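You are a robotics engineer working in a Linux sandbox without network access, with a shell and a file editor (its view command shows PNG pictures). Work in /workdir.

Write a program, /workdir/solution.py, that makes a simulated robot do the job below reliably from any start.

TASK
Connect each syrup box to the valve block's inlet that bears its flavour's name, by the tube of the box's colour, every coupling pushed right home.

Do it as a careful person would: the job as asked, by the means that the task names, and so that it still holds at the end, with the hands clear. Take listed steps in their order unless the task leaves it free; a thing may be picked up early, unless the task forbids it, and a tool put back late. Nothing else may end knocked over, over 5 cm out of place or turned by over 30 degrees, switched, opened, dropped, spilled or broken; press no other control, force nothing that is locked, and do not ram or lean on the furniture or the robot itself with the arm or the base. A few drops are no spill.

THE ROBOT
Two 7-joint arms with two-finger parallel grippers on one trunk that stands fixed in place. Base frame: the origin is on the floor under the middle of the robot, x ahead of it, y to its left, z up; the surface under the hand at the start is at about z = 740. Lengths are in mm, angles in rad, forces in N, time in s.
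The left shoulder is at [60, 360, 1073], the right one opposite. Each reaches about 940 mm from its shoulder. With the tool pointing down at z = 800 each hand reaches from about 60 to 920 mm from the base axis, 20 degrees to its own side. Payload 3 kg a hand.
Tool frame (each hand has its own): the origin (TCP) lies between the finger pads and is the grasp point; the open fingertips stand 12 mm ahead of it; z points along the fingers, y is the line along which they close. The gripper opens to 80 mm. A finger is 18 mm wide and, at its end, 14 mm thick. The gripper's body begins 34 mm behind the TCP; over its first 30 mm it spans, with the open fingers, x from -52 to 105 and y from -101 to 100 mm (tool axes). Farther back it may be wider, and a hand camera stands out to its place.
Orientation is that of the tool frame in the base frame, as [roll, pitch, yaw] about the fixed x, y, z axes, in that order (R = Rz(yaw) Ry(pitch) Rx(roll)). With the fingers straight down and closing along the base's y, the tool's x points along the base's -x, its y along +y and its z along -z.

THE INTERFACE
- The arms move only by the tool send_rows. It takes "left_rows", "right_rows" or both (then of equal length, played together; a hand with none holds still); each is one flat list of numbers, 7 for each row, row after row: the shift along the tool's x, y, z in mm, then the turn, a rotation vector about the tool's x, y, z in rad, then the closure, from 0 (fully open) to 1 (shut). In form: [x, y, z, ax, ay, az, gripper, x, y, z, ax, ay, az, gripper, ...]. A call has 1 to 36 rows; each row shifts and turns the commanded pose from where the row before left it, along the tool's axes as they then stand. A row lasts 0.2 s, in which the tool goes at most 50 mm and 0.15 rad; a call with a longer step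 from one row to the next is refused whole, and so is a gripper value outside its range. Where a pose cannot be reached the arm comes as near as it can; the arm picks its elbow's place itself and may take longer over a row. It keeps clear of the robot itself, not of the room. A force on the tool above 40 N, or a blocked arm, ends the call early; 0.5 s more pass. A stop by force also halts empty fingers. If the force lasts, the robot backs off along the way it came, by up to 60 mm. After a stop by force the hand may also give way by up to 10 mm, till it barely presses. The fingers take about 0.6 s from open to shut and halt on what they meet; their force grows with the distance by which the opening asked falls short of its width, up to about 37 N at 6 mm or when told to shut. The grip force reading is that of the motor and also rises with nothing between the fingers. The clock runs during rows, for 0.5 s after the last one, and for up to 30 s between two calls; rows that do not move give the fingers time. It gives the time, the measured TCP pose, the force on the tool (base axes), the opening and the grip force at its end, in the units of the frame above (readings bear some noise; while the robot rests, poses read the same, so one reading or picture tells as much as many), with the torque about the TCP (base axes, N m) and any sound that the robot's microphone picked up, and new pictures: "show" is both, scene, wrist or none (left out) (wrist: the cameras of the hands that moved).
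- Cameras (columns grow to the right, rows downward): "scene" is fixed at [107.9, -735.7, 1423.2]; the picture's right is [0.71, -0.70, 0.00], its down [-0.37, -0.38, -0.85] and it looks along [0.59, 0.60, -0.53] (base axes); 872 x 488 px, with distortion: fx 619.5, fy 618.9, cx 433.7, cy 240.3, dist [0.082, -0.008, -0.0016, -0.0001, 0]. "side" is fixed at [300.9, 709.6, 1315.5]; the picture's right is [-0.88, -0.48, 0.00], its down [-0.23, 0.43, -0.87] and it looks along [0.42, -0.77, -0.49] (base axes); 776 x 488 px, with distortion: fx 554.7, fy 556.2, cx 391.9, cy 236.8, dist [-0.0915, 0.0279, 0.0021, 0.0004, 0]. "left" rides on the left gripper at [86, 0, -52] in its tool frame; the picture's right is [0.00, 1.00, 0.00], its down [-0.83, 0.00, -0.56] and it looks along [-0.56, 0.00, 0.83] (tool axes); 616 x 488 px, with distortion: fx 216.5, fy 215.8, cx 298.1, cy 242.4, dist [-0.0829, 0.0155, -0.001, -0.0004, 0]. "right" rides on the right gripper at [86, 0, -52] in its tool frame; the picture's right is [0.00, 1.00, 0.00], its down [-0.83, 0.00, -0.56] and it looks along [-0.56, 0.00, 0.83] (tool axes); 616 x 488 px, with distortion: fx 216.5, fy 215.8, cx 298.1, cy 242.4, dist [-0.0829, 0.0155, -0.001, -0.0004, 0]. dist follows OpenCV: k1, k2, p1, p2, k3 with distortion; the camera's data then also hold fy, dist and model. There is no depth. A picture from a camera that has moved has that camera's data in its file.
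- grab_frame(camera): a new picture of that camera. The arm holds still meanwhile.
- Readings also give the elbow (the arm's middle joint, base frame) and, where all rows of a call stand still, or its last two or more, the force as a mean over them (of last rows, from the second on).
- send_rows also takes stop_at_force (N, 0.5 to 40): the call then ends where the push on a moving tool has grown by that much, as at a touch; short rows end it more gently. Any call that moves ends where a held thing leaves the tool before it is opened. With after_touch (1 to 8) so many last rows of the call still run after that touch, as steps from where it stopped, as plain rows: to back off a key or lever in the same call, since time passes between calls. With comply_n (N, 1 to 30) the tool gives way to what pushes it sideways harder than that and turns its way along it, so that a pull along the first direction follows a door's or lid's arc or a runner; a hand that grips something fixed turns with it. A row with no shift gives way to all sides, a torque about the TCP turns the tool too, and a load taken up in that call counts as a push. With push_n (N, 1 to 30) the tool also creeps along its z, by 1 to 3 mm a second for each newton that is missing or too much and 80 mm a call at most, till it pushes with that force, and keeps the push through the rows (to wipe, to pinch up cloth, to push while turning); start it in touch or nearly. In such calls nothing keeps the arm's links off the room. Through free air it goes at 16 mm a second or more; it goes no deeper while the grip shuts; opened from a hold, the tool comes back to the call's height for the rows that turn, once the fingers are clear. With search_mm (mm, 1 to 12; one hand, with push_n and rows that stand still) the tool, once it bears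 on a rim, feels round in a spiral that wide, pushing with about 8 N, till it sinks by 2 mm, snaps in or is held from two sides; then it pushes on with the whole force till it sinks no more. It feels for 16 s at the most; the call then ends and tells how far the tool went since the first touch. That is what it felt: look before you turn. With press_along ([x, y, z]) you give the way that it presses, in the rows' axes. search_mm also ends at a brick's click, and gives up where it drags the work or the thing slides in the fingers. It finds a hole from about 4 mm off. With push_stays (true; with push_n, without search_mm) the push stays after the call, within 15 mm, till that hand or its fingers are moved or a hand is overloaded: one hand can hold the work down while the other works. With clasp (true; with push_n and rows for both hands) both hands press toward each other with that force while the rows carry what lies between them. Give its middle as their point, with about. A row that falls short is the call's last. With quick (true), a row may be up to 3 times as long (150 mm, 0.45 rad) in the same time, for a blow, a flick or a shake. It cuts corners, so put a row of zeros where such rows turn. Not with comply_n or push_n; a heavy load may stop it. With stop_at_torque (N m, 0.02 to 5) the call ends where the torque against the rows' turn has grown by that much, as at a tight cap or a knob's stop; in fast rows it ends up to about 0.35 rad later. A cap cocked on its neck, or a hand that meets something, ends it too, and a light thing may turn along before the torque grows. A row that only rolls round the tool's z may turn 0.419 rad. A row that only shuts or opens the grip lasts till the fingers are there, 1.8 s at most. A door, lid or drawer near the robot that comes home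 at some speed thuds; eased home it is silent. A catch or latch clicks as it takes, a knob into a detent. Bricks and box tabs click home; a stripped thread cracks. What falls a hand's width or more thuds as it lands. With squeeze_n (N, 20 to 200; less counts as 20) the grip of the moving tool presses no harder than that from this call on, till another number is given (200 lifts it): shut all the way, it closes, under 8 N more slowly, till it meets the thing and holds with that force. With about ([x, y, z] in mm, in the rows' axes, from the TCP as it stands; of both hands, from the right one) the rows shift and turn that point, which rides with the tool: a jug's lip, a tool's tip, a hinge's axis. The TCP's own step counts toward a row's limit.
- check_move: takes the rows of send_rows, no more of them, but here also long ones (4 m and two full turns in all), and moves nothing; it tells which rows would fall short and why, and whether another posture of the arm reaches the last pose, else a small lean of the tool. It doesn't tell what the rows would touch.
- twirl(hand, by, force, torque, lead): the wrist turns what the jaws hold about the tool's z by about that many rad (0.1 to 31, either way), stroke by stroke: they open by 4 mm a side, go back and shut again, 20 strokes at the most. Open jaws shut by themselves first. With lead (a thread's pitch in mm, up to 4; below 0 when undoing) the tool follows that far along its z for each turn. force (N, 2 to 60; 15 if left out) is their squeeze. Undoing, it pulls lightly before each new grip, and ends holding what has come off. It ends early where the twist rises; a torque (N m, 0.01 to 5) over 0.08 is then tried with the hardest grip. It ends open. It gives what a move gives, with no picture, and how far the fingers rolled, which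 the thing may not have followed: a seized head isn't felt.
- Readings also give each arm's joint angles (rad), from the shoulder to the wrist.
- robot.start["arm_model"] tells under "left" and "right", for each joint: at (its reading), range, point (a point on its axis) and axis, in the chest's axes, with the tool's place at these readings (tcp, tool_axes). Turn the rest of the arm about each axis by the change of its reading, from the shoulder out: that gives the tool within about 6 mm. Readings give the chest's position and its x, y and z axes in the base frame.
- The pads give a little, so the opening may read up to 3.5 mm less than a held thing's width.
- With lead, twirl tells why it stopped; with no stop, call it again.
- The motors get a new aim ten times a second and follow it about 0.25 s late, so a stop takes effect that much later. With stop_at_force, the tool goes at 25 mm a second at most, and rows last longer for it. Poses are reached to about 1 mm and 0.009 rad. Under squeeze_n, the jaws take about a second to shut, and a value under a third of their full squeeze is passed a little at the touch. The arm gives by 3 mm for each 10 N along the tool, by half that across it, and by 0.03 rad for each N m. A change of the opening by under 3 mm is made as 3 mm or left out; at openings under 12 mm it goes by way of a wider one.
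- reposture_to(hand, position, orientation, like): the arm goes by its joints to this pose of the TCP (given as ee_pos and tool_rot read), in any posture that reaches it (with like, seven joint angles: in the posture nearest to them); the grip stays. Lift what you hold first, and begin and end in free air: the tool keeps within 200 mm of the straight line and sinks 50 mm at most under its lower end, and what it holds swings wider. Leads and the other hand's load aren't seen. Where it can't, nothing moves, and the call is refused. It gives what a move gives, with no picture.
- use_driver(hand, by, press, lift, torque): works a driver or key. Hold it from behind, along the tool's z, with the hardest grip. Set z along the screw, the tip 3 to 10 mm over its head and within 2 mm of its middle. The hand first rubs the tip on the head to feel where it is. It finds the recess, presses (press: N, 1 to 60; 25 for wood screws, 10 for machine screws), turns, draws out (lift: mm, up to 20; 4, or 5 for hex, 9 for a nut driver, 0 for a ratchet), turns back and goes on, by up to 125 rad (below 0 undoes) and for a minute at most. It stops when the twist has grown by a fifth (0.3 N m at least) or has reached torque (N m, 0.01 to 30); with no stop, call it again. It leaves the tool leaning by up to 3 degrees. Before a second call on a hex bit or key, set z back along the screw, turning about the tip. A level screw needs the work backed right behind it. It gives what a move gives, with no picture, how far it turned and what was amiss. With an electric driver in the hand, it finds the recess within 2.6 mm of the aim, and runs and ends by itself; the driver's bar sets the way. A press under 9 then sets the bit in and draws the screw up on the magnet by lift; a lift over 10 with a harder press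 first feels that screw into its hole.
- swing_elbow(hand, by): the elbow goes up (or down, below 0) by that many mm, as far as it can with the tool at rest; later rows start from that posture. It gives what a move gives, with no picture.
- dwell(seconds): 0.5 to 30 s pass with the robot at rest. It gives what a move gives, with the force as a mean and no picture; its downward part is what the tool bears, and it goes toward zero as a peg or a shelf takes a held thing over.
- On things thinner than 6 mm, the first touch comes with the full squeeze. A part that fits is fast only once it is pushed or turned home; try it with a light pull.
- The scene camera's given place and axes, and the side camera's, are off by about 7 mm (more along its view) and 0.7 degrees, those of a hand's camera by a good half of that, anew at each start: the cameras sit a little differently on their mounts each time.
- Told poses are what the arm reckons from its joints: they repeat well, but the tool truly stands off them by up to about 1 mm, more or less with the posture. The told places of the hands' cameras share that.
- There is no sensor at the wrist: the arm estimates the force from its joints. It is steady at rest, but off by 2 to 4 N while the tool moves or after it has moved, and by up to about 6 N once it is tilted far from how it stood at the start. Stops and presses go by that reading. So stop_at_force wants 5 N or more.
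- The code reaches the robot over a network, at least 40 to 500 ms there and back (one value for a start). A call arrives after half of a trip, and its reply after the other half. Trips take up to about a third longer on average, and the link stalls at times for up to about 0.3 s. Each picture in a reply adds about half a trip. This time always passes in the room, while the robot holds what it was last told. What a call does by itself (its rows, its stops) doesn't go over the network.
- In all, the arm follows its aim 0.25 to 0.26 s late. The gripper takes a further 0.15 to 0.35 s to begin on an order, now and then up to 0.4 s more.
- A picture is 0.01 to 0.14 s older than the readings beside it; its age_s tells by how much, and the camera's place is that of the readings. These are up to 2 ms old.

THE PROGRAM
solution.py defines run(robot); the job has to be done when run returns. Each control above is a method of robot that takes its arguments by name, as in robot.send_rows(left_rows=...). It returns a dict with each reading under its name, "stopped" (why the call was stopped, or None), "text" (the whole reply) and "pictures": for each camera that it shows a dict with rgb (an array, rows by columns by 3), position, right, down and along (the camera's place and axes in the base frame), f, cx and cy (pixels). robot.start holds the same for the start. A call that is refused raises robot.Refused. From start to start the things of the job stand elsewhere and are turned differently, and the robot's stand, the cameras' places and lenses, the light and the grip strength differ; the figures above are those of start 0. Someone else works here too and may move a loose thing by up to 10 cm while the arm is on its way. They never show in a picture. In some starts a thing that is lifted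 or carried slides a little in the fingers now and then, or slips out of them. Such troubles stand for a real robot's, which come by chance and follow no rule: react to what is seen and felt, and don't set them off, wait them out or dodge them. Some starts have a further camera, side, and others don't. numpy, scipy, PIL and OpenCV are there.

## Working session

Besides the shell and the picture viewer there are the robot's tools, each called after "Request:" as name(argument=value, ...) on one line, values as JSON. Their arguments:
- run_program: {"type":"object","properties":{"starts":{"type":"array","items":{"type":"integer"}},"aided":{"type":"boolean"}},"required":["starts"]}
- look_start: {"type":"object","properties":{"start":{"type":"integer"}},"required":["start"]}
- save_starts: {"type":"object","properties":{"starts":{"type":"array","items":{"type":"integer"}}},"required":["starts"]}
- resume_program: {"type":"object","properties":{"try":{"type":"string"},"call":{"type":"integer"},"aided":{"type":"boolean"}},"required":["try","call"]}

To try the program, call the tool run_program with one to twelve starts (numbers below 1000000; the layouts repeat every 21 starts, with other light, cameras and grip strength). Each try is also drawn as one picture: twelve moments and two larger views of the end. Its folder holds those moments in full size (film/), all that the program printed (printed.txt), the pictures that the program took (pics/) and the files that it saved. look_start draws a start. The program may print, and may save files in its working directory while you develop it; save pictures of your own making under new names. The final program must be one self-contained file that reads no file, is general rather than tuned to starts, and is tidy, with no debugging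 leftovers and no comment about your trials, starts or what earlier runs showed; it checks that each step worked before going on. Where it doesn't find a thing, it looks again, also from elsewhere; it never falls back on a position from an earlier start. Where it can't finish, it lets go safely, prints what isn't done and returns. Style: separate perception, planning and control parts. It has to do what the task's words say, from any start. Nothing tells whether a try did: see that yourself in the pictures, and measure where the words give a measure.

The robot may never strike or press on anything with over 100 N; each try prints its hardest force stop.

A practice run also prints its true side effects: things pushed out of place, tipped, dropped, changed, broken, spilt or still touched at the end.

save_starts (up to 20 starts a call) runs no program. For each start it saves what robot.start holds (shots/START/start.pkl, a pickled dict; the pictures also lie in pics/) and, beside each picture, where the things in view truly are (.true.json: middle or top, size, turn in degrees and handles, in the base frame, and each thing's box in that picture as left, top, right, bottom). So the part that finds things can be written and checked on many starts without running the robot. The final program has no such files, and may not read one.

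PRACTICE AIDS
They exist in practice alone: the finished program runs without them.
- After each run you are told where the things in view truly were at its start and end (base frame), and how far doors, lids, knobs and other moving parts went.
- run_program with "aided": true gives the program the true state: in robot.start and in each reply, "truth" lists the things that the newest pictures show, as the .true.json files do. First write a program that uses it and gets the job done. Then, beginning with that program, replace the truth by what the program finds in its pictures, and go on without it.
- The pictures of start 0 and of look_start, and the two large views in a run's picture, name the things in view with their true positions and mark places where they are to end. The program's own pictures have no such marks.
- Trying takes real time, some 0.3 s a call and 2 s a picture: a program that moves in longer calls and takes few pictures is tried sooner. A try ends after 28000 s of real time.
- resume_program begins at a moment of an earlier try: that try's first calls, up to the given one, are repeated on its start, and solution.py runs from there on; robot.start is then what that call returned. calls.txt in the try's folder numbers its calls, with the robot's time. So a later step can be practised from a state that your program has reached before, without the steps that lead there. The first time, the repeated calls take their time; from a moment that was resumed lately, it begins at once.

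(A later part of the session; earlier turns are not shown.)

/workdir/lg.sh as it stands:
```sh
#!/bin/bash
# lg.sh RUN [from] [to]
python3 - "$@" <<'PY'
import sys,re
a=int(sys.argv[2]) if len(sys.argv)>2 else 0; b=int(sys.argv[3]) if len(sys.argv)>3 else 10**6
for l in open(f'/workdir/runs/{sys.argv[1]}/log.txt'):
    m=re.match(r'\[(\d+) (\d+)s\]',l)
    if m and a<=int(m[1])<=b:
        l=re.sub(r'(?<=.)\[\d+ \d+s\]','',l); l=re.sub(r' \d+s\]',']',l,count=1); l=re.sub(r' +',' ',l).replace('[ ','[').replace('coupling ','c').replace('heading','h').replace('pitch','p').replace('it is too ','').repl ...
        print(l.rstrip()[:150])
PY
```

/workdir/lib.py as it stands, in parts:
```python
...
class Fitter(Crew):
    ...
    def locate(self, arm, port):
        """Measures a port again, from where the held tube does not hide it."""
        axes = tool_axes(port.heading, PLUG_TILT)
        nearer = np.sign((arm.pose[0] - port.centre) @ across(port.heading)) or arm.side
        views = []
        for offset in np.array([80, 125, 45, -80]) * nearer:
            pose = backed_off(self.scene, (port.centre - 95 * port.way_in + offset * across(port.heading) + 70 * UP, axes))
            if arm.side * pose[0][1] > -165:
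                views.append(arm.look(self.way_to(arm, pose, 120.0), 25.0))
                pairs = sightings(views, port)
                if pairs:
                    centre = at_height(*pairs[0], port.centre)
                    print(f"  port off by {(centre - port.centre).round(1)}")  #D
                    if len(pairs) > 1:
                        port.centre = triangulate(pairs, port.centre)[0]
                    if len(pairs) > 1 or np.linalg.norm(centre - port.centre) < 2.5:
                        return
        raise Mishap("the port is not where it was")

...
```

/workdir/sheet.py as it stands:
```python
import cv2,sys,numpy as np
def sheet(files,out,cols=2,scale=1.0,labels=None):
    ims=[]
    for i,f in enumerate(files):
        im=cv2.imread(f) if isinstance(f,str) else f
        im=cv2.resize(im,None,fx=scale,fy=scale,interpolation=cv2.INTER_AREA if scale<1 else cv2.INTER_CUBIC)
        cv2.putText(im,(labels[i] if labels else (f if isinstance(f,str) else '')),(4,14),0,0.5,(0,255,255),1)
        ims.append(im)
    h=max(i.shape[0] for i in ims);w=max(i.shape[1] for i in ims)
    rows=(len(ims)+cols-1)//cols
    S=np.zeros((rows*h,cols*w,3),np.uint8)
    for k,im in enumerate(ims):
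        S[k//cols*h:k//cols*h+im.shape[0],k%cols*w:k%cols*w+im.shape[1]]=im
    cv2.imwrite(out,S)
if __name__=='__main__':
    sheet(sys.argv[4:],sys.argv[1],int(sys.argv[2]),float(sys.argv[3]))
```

Request:
run_program(starts=[1,2,8,17], aided=true)

```text
start 1: the program ran to its end; ended at 367 s after 151 calls; force stops 0; side effects: w lime tube a is still touched; picture: runs/029_start1/film.png
truly, at the start (base frame, mm): red tube middle [733.0, 67.0, 744.0]; red coupling middle [746.0, 340.0, 748.0], turned 90.0 degrees; red coupling middle [720.0, -207.0, 748.0], turned 6.0 degrees; yellow tube middle [618.0, -88.0, 744.0]; yellow coupling middle [573.0, 182.0, 748.0], turned 11.0 degrees; yellow coupling middle [661.0, -359.0, 748.0], turned -175.0 degrees; green tube middle [762.0, -54.0, 744.0]; green coupling middle [760.0, 220.0, 748.0], turned 87.0 degrees; green coupling middle [762.0, -328.0, 748.0], turned 9.0 degrees; blue tube middle [707.0, -56.0, 744.0]; blue coupling middle [705.0, 218.0, 748.0], turned 22.0 degrees; blue coupling middle [707.0, -331.0, 748.0], turned 13.0 degrees; purple tube middle [662.0, 11.0, 744.0]; purple coupling middle [656.0, 285.0, 748.0], turned 4.0 degrees; purple coupling middle [670.0, -263.0, 748.0], turned 171.0 degrees; lime syrup box middle [880.0, 130.0, 840.0], turned -90.0 degrees
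truly, at the end (base frame, mm): red tube middle [732.0, 67.0, 744.0]; red coupling middle [746.0, 340.0, 749.0], turned 0.0 degrees; red coupling middle [718.0, -207.0, 749.0], turned 178.0 degrees; yellow tube middle [611.0, -90.0, 744.0]; yellow coupling middle [573.0, 181.0, 749.0], turned 4.0 degrees; yellow coupling middle [661.0, -359.0, 748.0], turned 63.0 degrees; green tube middle [658.0, 28.0, 779.0]; green coupling middle [718.0, 210.0, 850.0], turned -90.0 degrees; green coupling middle [754.0, -213.0, 749.0], turned -151.0 degrees; blue tube middle [707.0, -56.0, 744.0]; blue coupling middle [705.0, 218.0, 748.0], turned 42.0 degrees; blue coupling middle [707.0, -331.0, 748.0], turned 35.0 degrees; purple tube middle [662.0, 11.0, 744.0]; purple coupling middle [656.0, 285.0, 748.0], turned 16.0 degrees; purple coupling middle [670.0, -263.0, 748.0], turned 116.0 degrees; tonic syrup box middle [880.0, 240.0, 840.0], turned -90.0 degrees

start 2: the program ran to its end; ended at 389 s after 149 calls; force stops 0; side effects: w lime tube a is still touched; picture: runs/029_start2/film.png
truly, at the start (base frame, mm): red tube middle [724.0, 10.0, 744.0]; red coupling middle [727.0, 284.0, 748.0], turned 92.0 degrees; red coupling middle [720.0, -264.0, 748.0], turned 8.0 degrees; yellow tube middle [625.0, -12.0, 744.0]; yellow coupling middle [636.0, 262.0, 748.0], turned -1.0 degrees; yellow coupling middle [612.0, -286.0, 748.0], turned 173.0 degrees; green tube middle [759.0, -105.0, 744.0]; green coupling middle [762.0, 169.0, 748.0], turned 86.0 degrees; green coupling middle [753.0, -379.0, 748.0], turned 8.0 degrees; blue tube middle [691.0, -121.0, 744.0]; blue coupling middle [704.0, 153.0, 748.0], turned 20.0 degrees; blue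 coupling middle [678.0, -394.0, 748.0], turned 11.0 degrees; purple tube middle [677.0, 23.0, 744.0]; purple coupling middle [686.0, 296.0, 748.0], turned 1.0 degrees; purple coupling middle [670.0, -251.0, 748.0], turned 168.0 degrees; tonic syrup box middle [880.0, 190.0, 840.0], turned -90.0 degrees
truly, at the end (base frame, mm): red tube middle [722.0, 10.0, 744.0]; red coupling middle [727.0, 284.0, 749.0], turned 174.0 degrees; red coupling middle [713.0, -264.0, 748.0], turned 154.0 degrees; yellow tube middle [623.0, -12.0, 744.0]; yellow coupling middle [621.0, 262.0, 749.0], turned 15.0 degrees; yellow coupling middle [613.0, -286.0, 749.0], turned 174.0 degrees; green tube middle [647.0, -20.0, 780.0]; green coupling middle [717.0, 160.0, 852.0], turned 17.0 degrees; green coupling middle [738.0, -261.0, 749.0], turned -140.0 degrees; blue tube middle [693.0, -121.0, 744.0]; blue coupling middle [710.0, 153.0, 749.0], turned 4.0 degrees; blue coupling middle [678.0, -394.0, 748.0], turned 38.0 degrees; purple tube middle [682.0, 23.0, 744.0]; purple coupling middle [694.0, 297.0, 749.0], turned 12.0 degrees; purple coupling middle [669.0, -250.0, 749.0], turned 176.0 degrees; tonic syrup box middle [880.0, 190.0, 840.0], turned -90.0 degrees

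start 8: the program ran to its end; ended at 368 s after 155 calls; force stops 0; side effects: w lime tube a is still touched; picture: runs/029_start8/film.png
truly, at the start (base frame, mm): red tube middle [743.0, 35.0, 744.0]; red coupling middle [768.0, 308.0, 748.0], turned 85.0 degrees; red coupling middle [718.0, -238.0, 748.0], turned 3.0 degrees; yellow tube middle [622.0, -37.0, 744.0]; yellow coupling middle [622.0, 237.0, 748.0], turned 1.0 degrees; yellow coupling middle [620.0, -311.0, 748.0], turned 175.0 degrees; green tube middle [758.0, -59.0, 744.0]; green coupling middle [770.0, 214.0, 748.0], turned 125.0 degrees; green coupling middle [744.0, -333.0, 748.0], turned 15.0 degrees; blue tube middle [703.0, -68.0, 744.0]; blue coupling middle [694.0, 205.0, 748.0], turned 27.0 degrees; blue coupling middle [711.0, -342.0, 748.0], turned 35.0 degrees; purple tube middle [652.0, 83.0, 744.0]; purple coupling middle [641.0, 357.0, 748.0], turned 5.0 degrees; purple coupling middle [666.0, -191.0, 748.0], turned 172.0 degrees
truly, at the end (base frame, mm): red tube middle [743.0, 35.0, 744.0]; red coupling middle [768.0, 308.0, 749.0], turned 168.0 degrees; red coupling middle [718.0, -238.0, 749.0], turned 91.0 degrees; yellow tube middle [622.0, -37.0, 744.0]; yellow coupling middle [621.0, 237.0, 748.0], turned 13.0 degrees; yellow coupling middle [620.0, -311.0, 748.0], turned 122.0 degrees; green tube middle [647.0, 31.0, 782.0]; green coupling middle [716.0, 210.0, 852.0], turned -166.0 degrees; green coupling middle [742.0, -209.0, 749.0], turned -142.0 degrees; blue tube middle [706.0, -68.0, 744.0]; blue coupling middle [709.0, 206.0, 749.0], turned 4.0 degrees; blue coupling middle [711.0, -342.0, 749.0], turned 173.0 degrees; purple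 tube middle [646.0, 83.0, 744.0]; purple coupling middle [622.0, 356.0, 749.0], turned 14.0 degrees; purple coupling middle [666.0, -191.0, 749.0], turned 179.0 degrees; tonic syrup box middle [880.0, 240.0, 840.0], turned -90.0 degrees

start 17: the program ran to its end; ended at 400 s after 151 calls; force stops 0; side effects: w lime tube a is still touched; picture: runs/029_start17/film.png
truly, at the start (base frame, mm): red tube middle [736.0, 42.0, 744.0]; red coupling middle [741.0, 316.0, 748.0], turned 93.0 degrees; red coupling middle [731.0, -232.0, 748.0], turned 7.0 degrees; yellow tube middle [623.0, -167.0, 744.0]; yellow coupling middle [646.0, 107.0, 748.0], turned 3.0 degrees; yellow coupling middle [597.0, -439.0, 748.0], turned 152.0 degrees; green tube middle [756.0, -146.0, 744.0]; green coupling middle [765.0, 127.0, 748.0], turned 94.0 degrees; green coupling middle [744.0, -420.0, 748.0], turned 7.0 degrees; blue tube middle [678.0, -89.0, 744.0]; blue coupling middle [689.0, 185.0, 748.0], turned 33.0 degrees; blue coupling middle [664.0, -362.0, 748.0], turned 103.0 degrees; purple tube middle [665.0, 5.0, 746.0]; purple coupling middle [659.0, 279.0, 748.0], turned 18.0 degrees; purple coupling middle [686.0, -268.0, 748.0], turned -85.0 degrees; lagoon syrup box middle [880.0, -280.0, 840.0], turned -90.0 degrees
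truly, at the end (base frame, mm): red tube middle [735.0, 42.0, 744.0]; red coupling middle [741.0, 316.0, 749.0], turned -1.0 degrees; red coupling middle [724.0, -232.0, 749.0], turned 176.0 degrees; yellow tube middle [623.0, -167.0, 744.0]; yellow coupling middle [647.0, 106.0, 749.0], turned -4.0 degrees; yellow coupling middle [596.0, -439.0, 749.0], turned 173.0 degrees; green tube middle [652.0, -16.0, 779.0]; green coupling middle [711.0, 162.0, 852.0], turned -18.0 degrees; green coupling middle [761.0, -249.0, 749.0], turned -137.0 degrees; blue tube middle [678.0, -89.0, 744.0]; blue coupling middle [689.0, 185.0, 748.0], turned 42.0 degrees; blue coupling middle [665.0, -362.0, 748.0], turned 35.0 degrees; purple tube middle [663.0, 5.0, 745.0]; purple coupling middle [658.0, 279.0, 749.0], turned 52.0 degrees; purple coupling middle [685.0, -268.0, 749.0], turned -107.0 degrees; tonic syrup box middle [880.0, 190.0, 840.0], turned -90.0 degrees
```

```bash
cd /workdir; for s in 1 2 8 17; do grep -E 'found|port off|STOP' runs/029_start$s/log.txt | sed -E 's/\[[0-9]+ [0-9]+s\]//; s/ +/ /g; s/port off by//' | tr '\n' ' ' | sed -E 's/ (nod|twist|cone|none)/\n\1/g'; echo; done
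```

```text
  [ 0.2 -0.2 0. ] 
nod2 found 10.8 [-0.8 0.4] 12:10.9/-10 14:12.1/-9 15:14.6/-6 16:16.4/-8! 0:16.4/-4   [1.1 0.5 0. ] 
twist8 found 11.2 [-0.1 0.6] 12:11.3/-10 14:12.4/-12 15:12.7/-12 16:15.9/-4! 0:15.8/-3   [-0. -0.2 0. ] 
twist4 found 11.4 [-0. 0.2] 12:11.5/-10 14:12.1/-12 15:12.5/-11 16:15.6/-7! 0:15.6/-4   [0.6 0. 0. ] 
nod+tw found 11.2 [-0.3 0.4] 12:11.6/-11 14:12.4/-10 15:14.8/-5 16:16.9/-9! 0:16.9/-1   [ 0.4 -0.1 0. ] 
cone1 found 11.2 [-0.7 0.1] 12:11.3/-11 14:12.2/-11 15:12.6/-11 16:14.9/-8 17:16.9/-12! 0:16.9/-1   [0.1 0.1 0. ] 
none found 10.8 [-0.5 1.8] 12:11.0/-10 14:11.1/-12 15:11.8/-15 16:11.8/-16 17:11.9/-17 18:11.9/-17 19:11.9/-17 20:12.1/-21 21:12.1/-21 22:12.2/-22 23:12.2/-22 0:12.1/-3   [0.3 0.1 0. ] 
nod3 found 10.5 [-0. 1.6] 12:10.8/-8 14:12.5/-10 15:14.8/-6 16:17.0/-10! 0:17.0/-2   [ 0.6 -0.2 0. ] 
  [ 1.2 -0.4 0. ] 
nod2 found 10.7 [-0.5 0.4] 12:11.0/-11 14:11.7/-6 15:13.7/-7 16:16.5/-7! 0:16.5/-2   [0.6 0.1 0. ] 
twist8 found 11.0 [0. 0.2] 12:11.3/-11 14:12.3/-8 15:14.8/-7 16:16.8/-9! 0:16.8/-1   [-0.1 -0. 0. ] 
twist4 found 10.9 [-0.2 0.3] 12:11.1/-10 14:12.2/-10 15:14.8/-9 16:16.5/-6! 0:16.5/-2   [ 0.7 -0.2 0. ] 
nod+tw found 11.2 [0.2 0.5] 12:11.4/-10 14:12.6/-11 15:14.7/-8 16:16.7/-7! 0:16.7/-2   [ 0.5 -0.2 0. ] 
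cone1 found 11.2 [ 1.9 -0. ] 12:11.4/-10 14:12.3/-9 15:13.3/-11 16:16.0/-4! 0:16.0/-1   [0.9 0.8 0. ] 
none found 11.5 [ 0.8 -0.6] 12:11.6/-10 14:12.1/-13 15:12.1/-11 16:12.4/-15 17:12.5/-16 18:12.8/-17 19:13.2/-19 20:13.2/-17 21:16.9/-10! 0:16.9/-1   [0.8 0.8 0. ] 
nod3 found 11.6 [ 0.9 -0.2] 12:11.6/-8 14:12.7/-9 15:15.8/-4! 0:15.9/-2   [0.3 1. 0. ] 
  [0.6 0.2 0. ] 
nod2 found 11.2 [-1.5 0.1] 12:11.2/-10 14:12.3/-10 15:12.8/-12 16:15.8/-3! 0:15.8/-3   [0.2 0.4 0. ] 
twist8 found 11.1 [-0.5 1. ] 12:11.3/-10 14:12.4/-9 15:15.9/-4! 0:15.9/-2   [ 0.9 -0.1 0. ] 
twist4 found 11.5 [-0.1 0.2] 12:11.5/-8 14:12.8/-9 15:15.8/-7! 0:15.8/-1   [0.4 0.3 0. ] 
nod+tw found 11.1 [-0.4 0.3] 12:11.6/-9 14:12.9/-11 15:16.2/-3! 0:16.2/-2   [0.4 0.2 0. ] 
cone1 found 11.3 [-0.2 0.2] 12:11.4/-10 14:12.4/-12 15:12.7/-14 16:14.8/-7 17:16.9/-8! 0:16.9/-4   [-0.1 0.2 0. ] 
none found 11.5 [-0.3 0.1] 12:11.8/-10 14:11.8/-9 15:12.2/-12 16:12.4/-13 17:13.2/-16 18:16.3/-9! 0:16.3/-1   [0.4 0.4 0. ] 
nod3 found 11.1 [-0.2 1.1] 12:11.4/-10 14:12.4/-10 15:13.2/-13 16:15.5/-6 17:17.6/-12! 0:17.5/-2   [0.9 0.1 0. ] 
  [-0.1 -0.3 0. ] 
nod2 found 12.4 [-0.8 -0.6] 12:12.5/-10 14:12.7/-13 15:13.2/-12 16:13.6/-17 17:13.9/-15 18:14.6/-15 19:17.8/-10! 0:17.8/0   [ 0.3 -0.1 0. ] 
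twist8 found 13.0 [-1.4 -0. ] 12:13.0/-13 14:13.5/-10 15:14.4/-10 16:15.0/-16 17:15.4/-15 18:17.3/-10 19:19.6/-10! 0:19.6/-1   [ 0.4 -0.4 0. ] 
twist4 found 14.5 [1.7 2.2] 12:14.6/-9 14:15.4/-10 15:16.2/-11 16:18.9/-9! 0:18.9/-4   [0.3 1.1 0. ] 
nod+tw found 13.8 [0. 0.8] 12:14.3/-9 14:15.7/-7 15:19.5/-3! 0:19.5/-2   [1.5 1.7 0. ] 
cone1 found 14.9 [1.6 2.4] 12:15.1/-9 14:16.2/-11 15:16.8/-11 16:20.1/-6! 0:20.1/-3   [1.7 1.9 0. ]   [1.7 1.9 0. ] 
none found 14.9 [-0.4 0.8] 12:15.0/-10 14:15.3/-12 15:15.7/-13 16:16.1/-15 17:16.2/-13 18:16.7/-17 19:16.7/-18 20:20.0/-9! 0:20.0/-4   [-0.5 0.4 0. ] 
nod3 found 14.3 [-0.5 0.5] 12:14.7/-10 14:15.9/-8 15:18.1/-7 16:20.8/-6 17:24.4/-5! 0:24.4/-2   [ 1.2 -0.2 0. ] 
```

```bash
cd /workdir; ./lg.sh 027_start40 230 312; ./lg.sh 027_start22 355 402; ls runs/027_start40/pics/*right.png | sed 's/.*\///; s/_right.png//' | tr '\n' ' ' | cut -c200-520; echo; ls runs/027_start22/pics/*right.png | sed 's/.*\///; s/_right.png//' | awk '$1>380 && $1<500' | tr '\n' ' '
```

```text
[232] port off by [0.3 0.3 0 ]
[247] found 10.4 off [-0 -0.4 -1.1] 10.7/-8 12.0/-10 15.0/-5! 15.1/-8 15.1/-3 15.0/8 15.2/-7 15.2/1 True
[249] saved
[252] c3 at [585.3 -485.5 748.4], h -87 p 0: None
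[257] grip [-0.4 0.1 -0.5] [0.2 0.9 0.7] 14.8
[259] port off by [0.5 0.3 0 ]
[274] found 9.9 off [0 -0.5 0.2] 10.1/-12 11.0/-10 14.3/-6 17.0/-8! 17.0/-8 17.0/-1 16.9/8 17.0/-9 17.0/0 True
[276] saved
[276] == tube 4
[276] saved
[279] c4 at [634.6 -544.4 748.4], h -91 p 0: None
[284] grip [0.2 -0.4 -0.3] [0 0.6 2 ] 14.8
[293] port off by [0.3 0.3 0 ]
[309] found 10.4 off [0 0.5 2.1] 10.4/-10 11.9/-9 13.1/-13 16.8/-5! 16.8/-8 16.8/-1 16.8/4 16.8/-5 16.8/-0 True
[311] saved
[359] found 11.3 off [0 0.3 0.2] 11.4/-10 12.4/-11 15.1/-8 18.9/-6! 19.0/-11 19.0/1 18.9/8 18.9/-6 18.9/-1 True
[361] saved
[361] == tube 4
[361] saved
[366] c4 at [665.2 -495.5 748.8], h -93 p 0: None
[371] grip [0.2 -0.5 -0.1] [0.4 -0.3 0 ] 14.8
[380] port off by [-0.7 0 0 ]
[402] found 3.6 off [0 6.4 -1.6] 3.7/-13 3.8/-12 4.2/-13 4.8/-13 6.0/-17 6.8/-17 7.6/-17 8.4/-20 9.6/-19 11.7/-18 13.7/-22 13.6/-11 13.2/-5 10.4/-1 Fa
 261 274 293 294 295 297 303 322 323 324 326 339 359 360 361 373 374 375 376 377 390 391 392 393 394 406 407 408 409 410 423 424 425 426 427 439 440 441 442 443 456 457 458 459 460 482 483 484 485 486 596 597 598 599 600 621 622 623 624 625 648 649 650 651 652 671 673 674 675 676 699 700 701 702 703 723 724 725 726 727 

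414 415 416 418 431 455 498 499 
```

```bash
cd /workdir; python3 - <<'E'
from sheet import sheet
sheet([f'runs/027_start40/pics/{n}_right.png' for n in ('323','339','360')]+[f'runs/027_start22/pics/{n}_right.png' for n in ('418','431','455')],'view/a.jpg',3,0.75,['40: 323','339','360','22: 418','431','455'])
E
```

```text
(no output)
```

View /workdir/view/a.jpg

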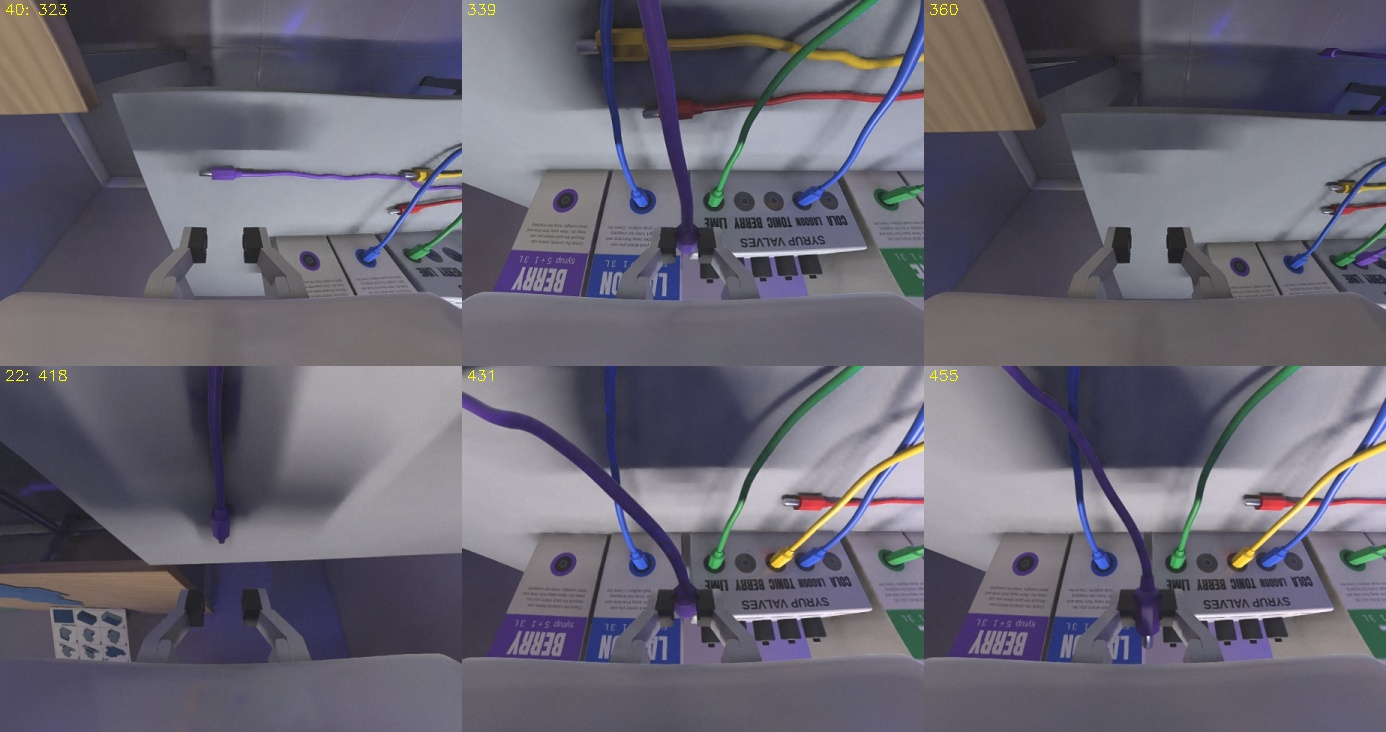

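```bash
cd /workdir; ./lg.sh 027_start34 280 375; grep -E '^(300|330|350|352|353|354|355|356|357|358|359|360|362) ' runs/027_start34/calls.txt | tr '\n' ' '; ls runs/027_start34/film;  ls runs/027_start34/pics/*left.png | sed 's/.*\///; s/_left.png//' | awk '$1>320 && $1<440' | tr '\n' ' '
```

```text
[285] c0 at [659.7 340.5 748.6], h 93 p 0: no room fingers
[286] -> [677 455] False by [-90 0]
[290] grip [0.3 -0.5 -1.4] [-1.2 -0.5 2.4] 28.1
[298] c0 at [676.2 456.1 748.6], h 90 p 0: None
[298] saved
[301] c1 at [641.7 388 748.6], h 88 p 0: None
[306] grip [0.2 0.5 0.6] [-0.3 -0.8 -0.6] 14.8
[315] port off by [-0.5 0.3 0 ]
[330] found 10.6 off [0 -0.1 -0 ] 10.7/-11 11.9/-11 14.3/-7 16.3/-10! 16.4/-12 16.3/2 16.2/4 False
[332] port off by [-1 0.4 0 ]
[347] found 10.4 off [0 -0.5 -0 ] 10.7/-11 11.5/-9 13.8/-7 16.1/-9! 16.1/-9 16.1/1 16.0/4 False
[347] MISHAP the cdid not take in the port
[357] THUD
[368] == tube 1
[368] MISHAP no loose end of the tube is in sight
300 765.2 s send_rows 330 854.3 s send_rows 350 899.1 s send_rows 352 900.8 s send_rows 353 901.6 s send_rows 354 903.1 s send_rows 355 905.3 s send_rows 356 906.4 s send_rows 357 909.8 s send_rows 358 913.8 s send_rows 359 915.7 s send_rows 360 917.7 s send_rows 362 921.5 s send_rows 00_0s.png
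01_35s.png
02_109s.png
03_166s.png
04_276s.png
05_384s.png
06_595s.png
07_815s.png
08_1033s.png
09_1228s.png
10_1513s.png
11_1697s.png
325 326 327 328 329 330 332 342 343 344 345 346 347 350 363 379 380 408 409 410 411 412 424 425 426 427 428 439 
```

```bash
cd /workdir; python3 - <<'E'
from sheet import sheet
sheet([f'runs/027_start34/pics/{n}_left.png' for n in ('363','380','408')],'view/a.jpg',3,0.75,['363','380','408'])
E
```

```text
(no output)
```

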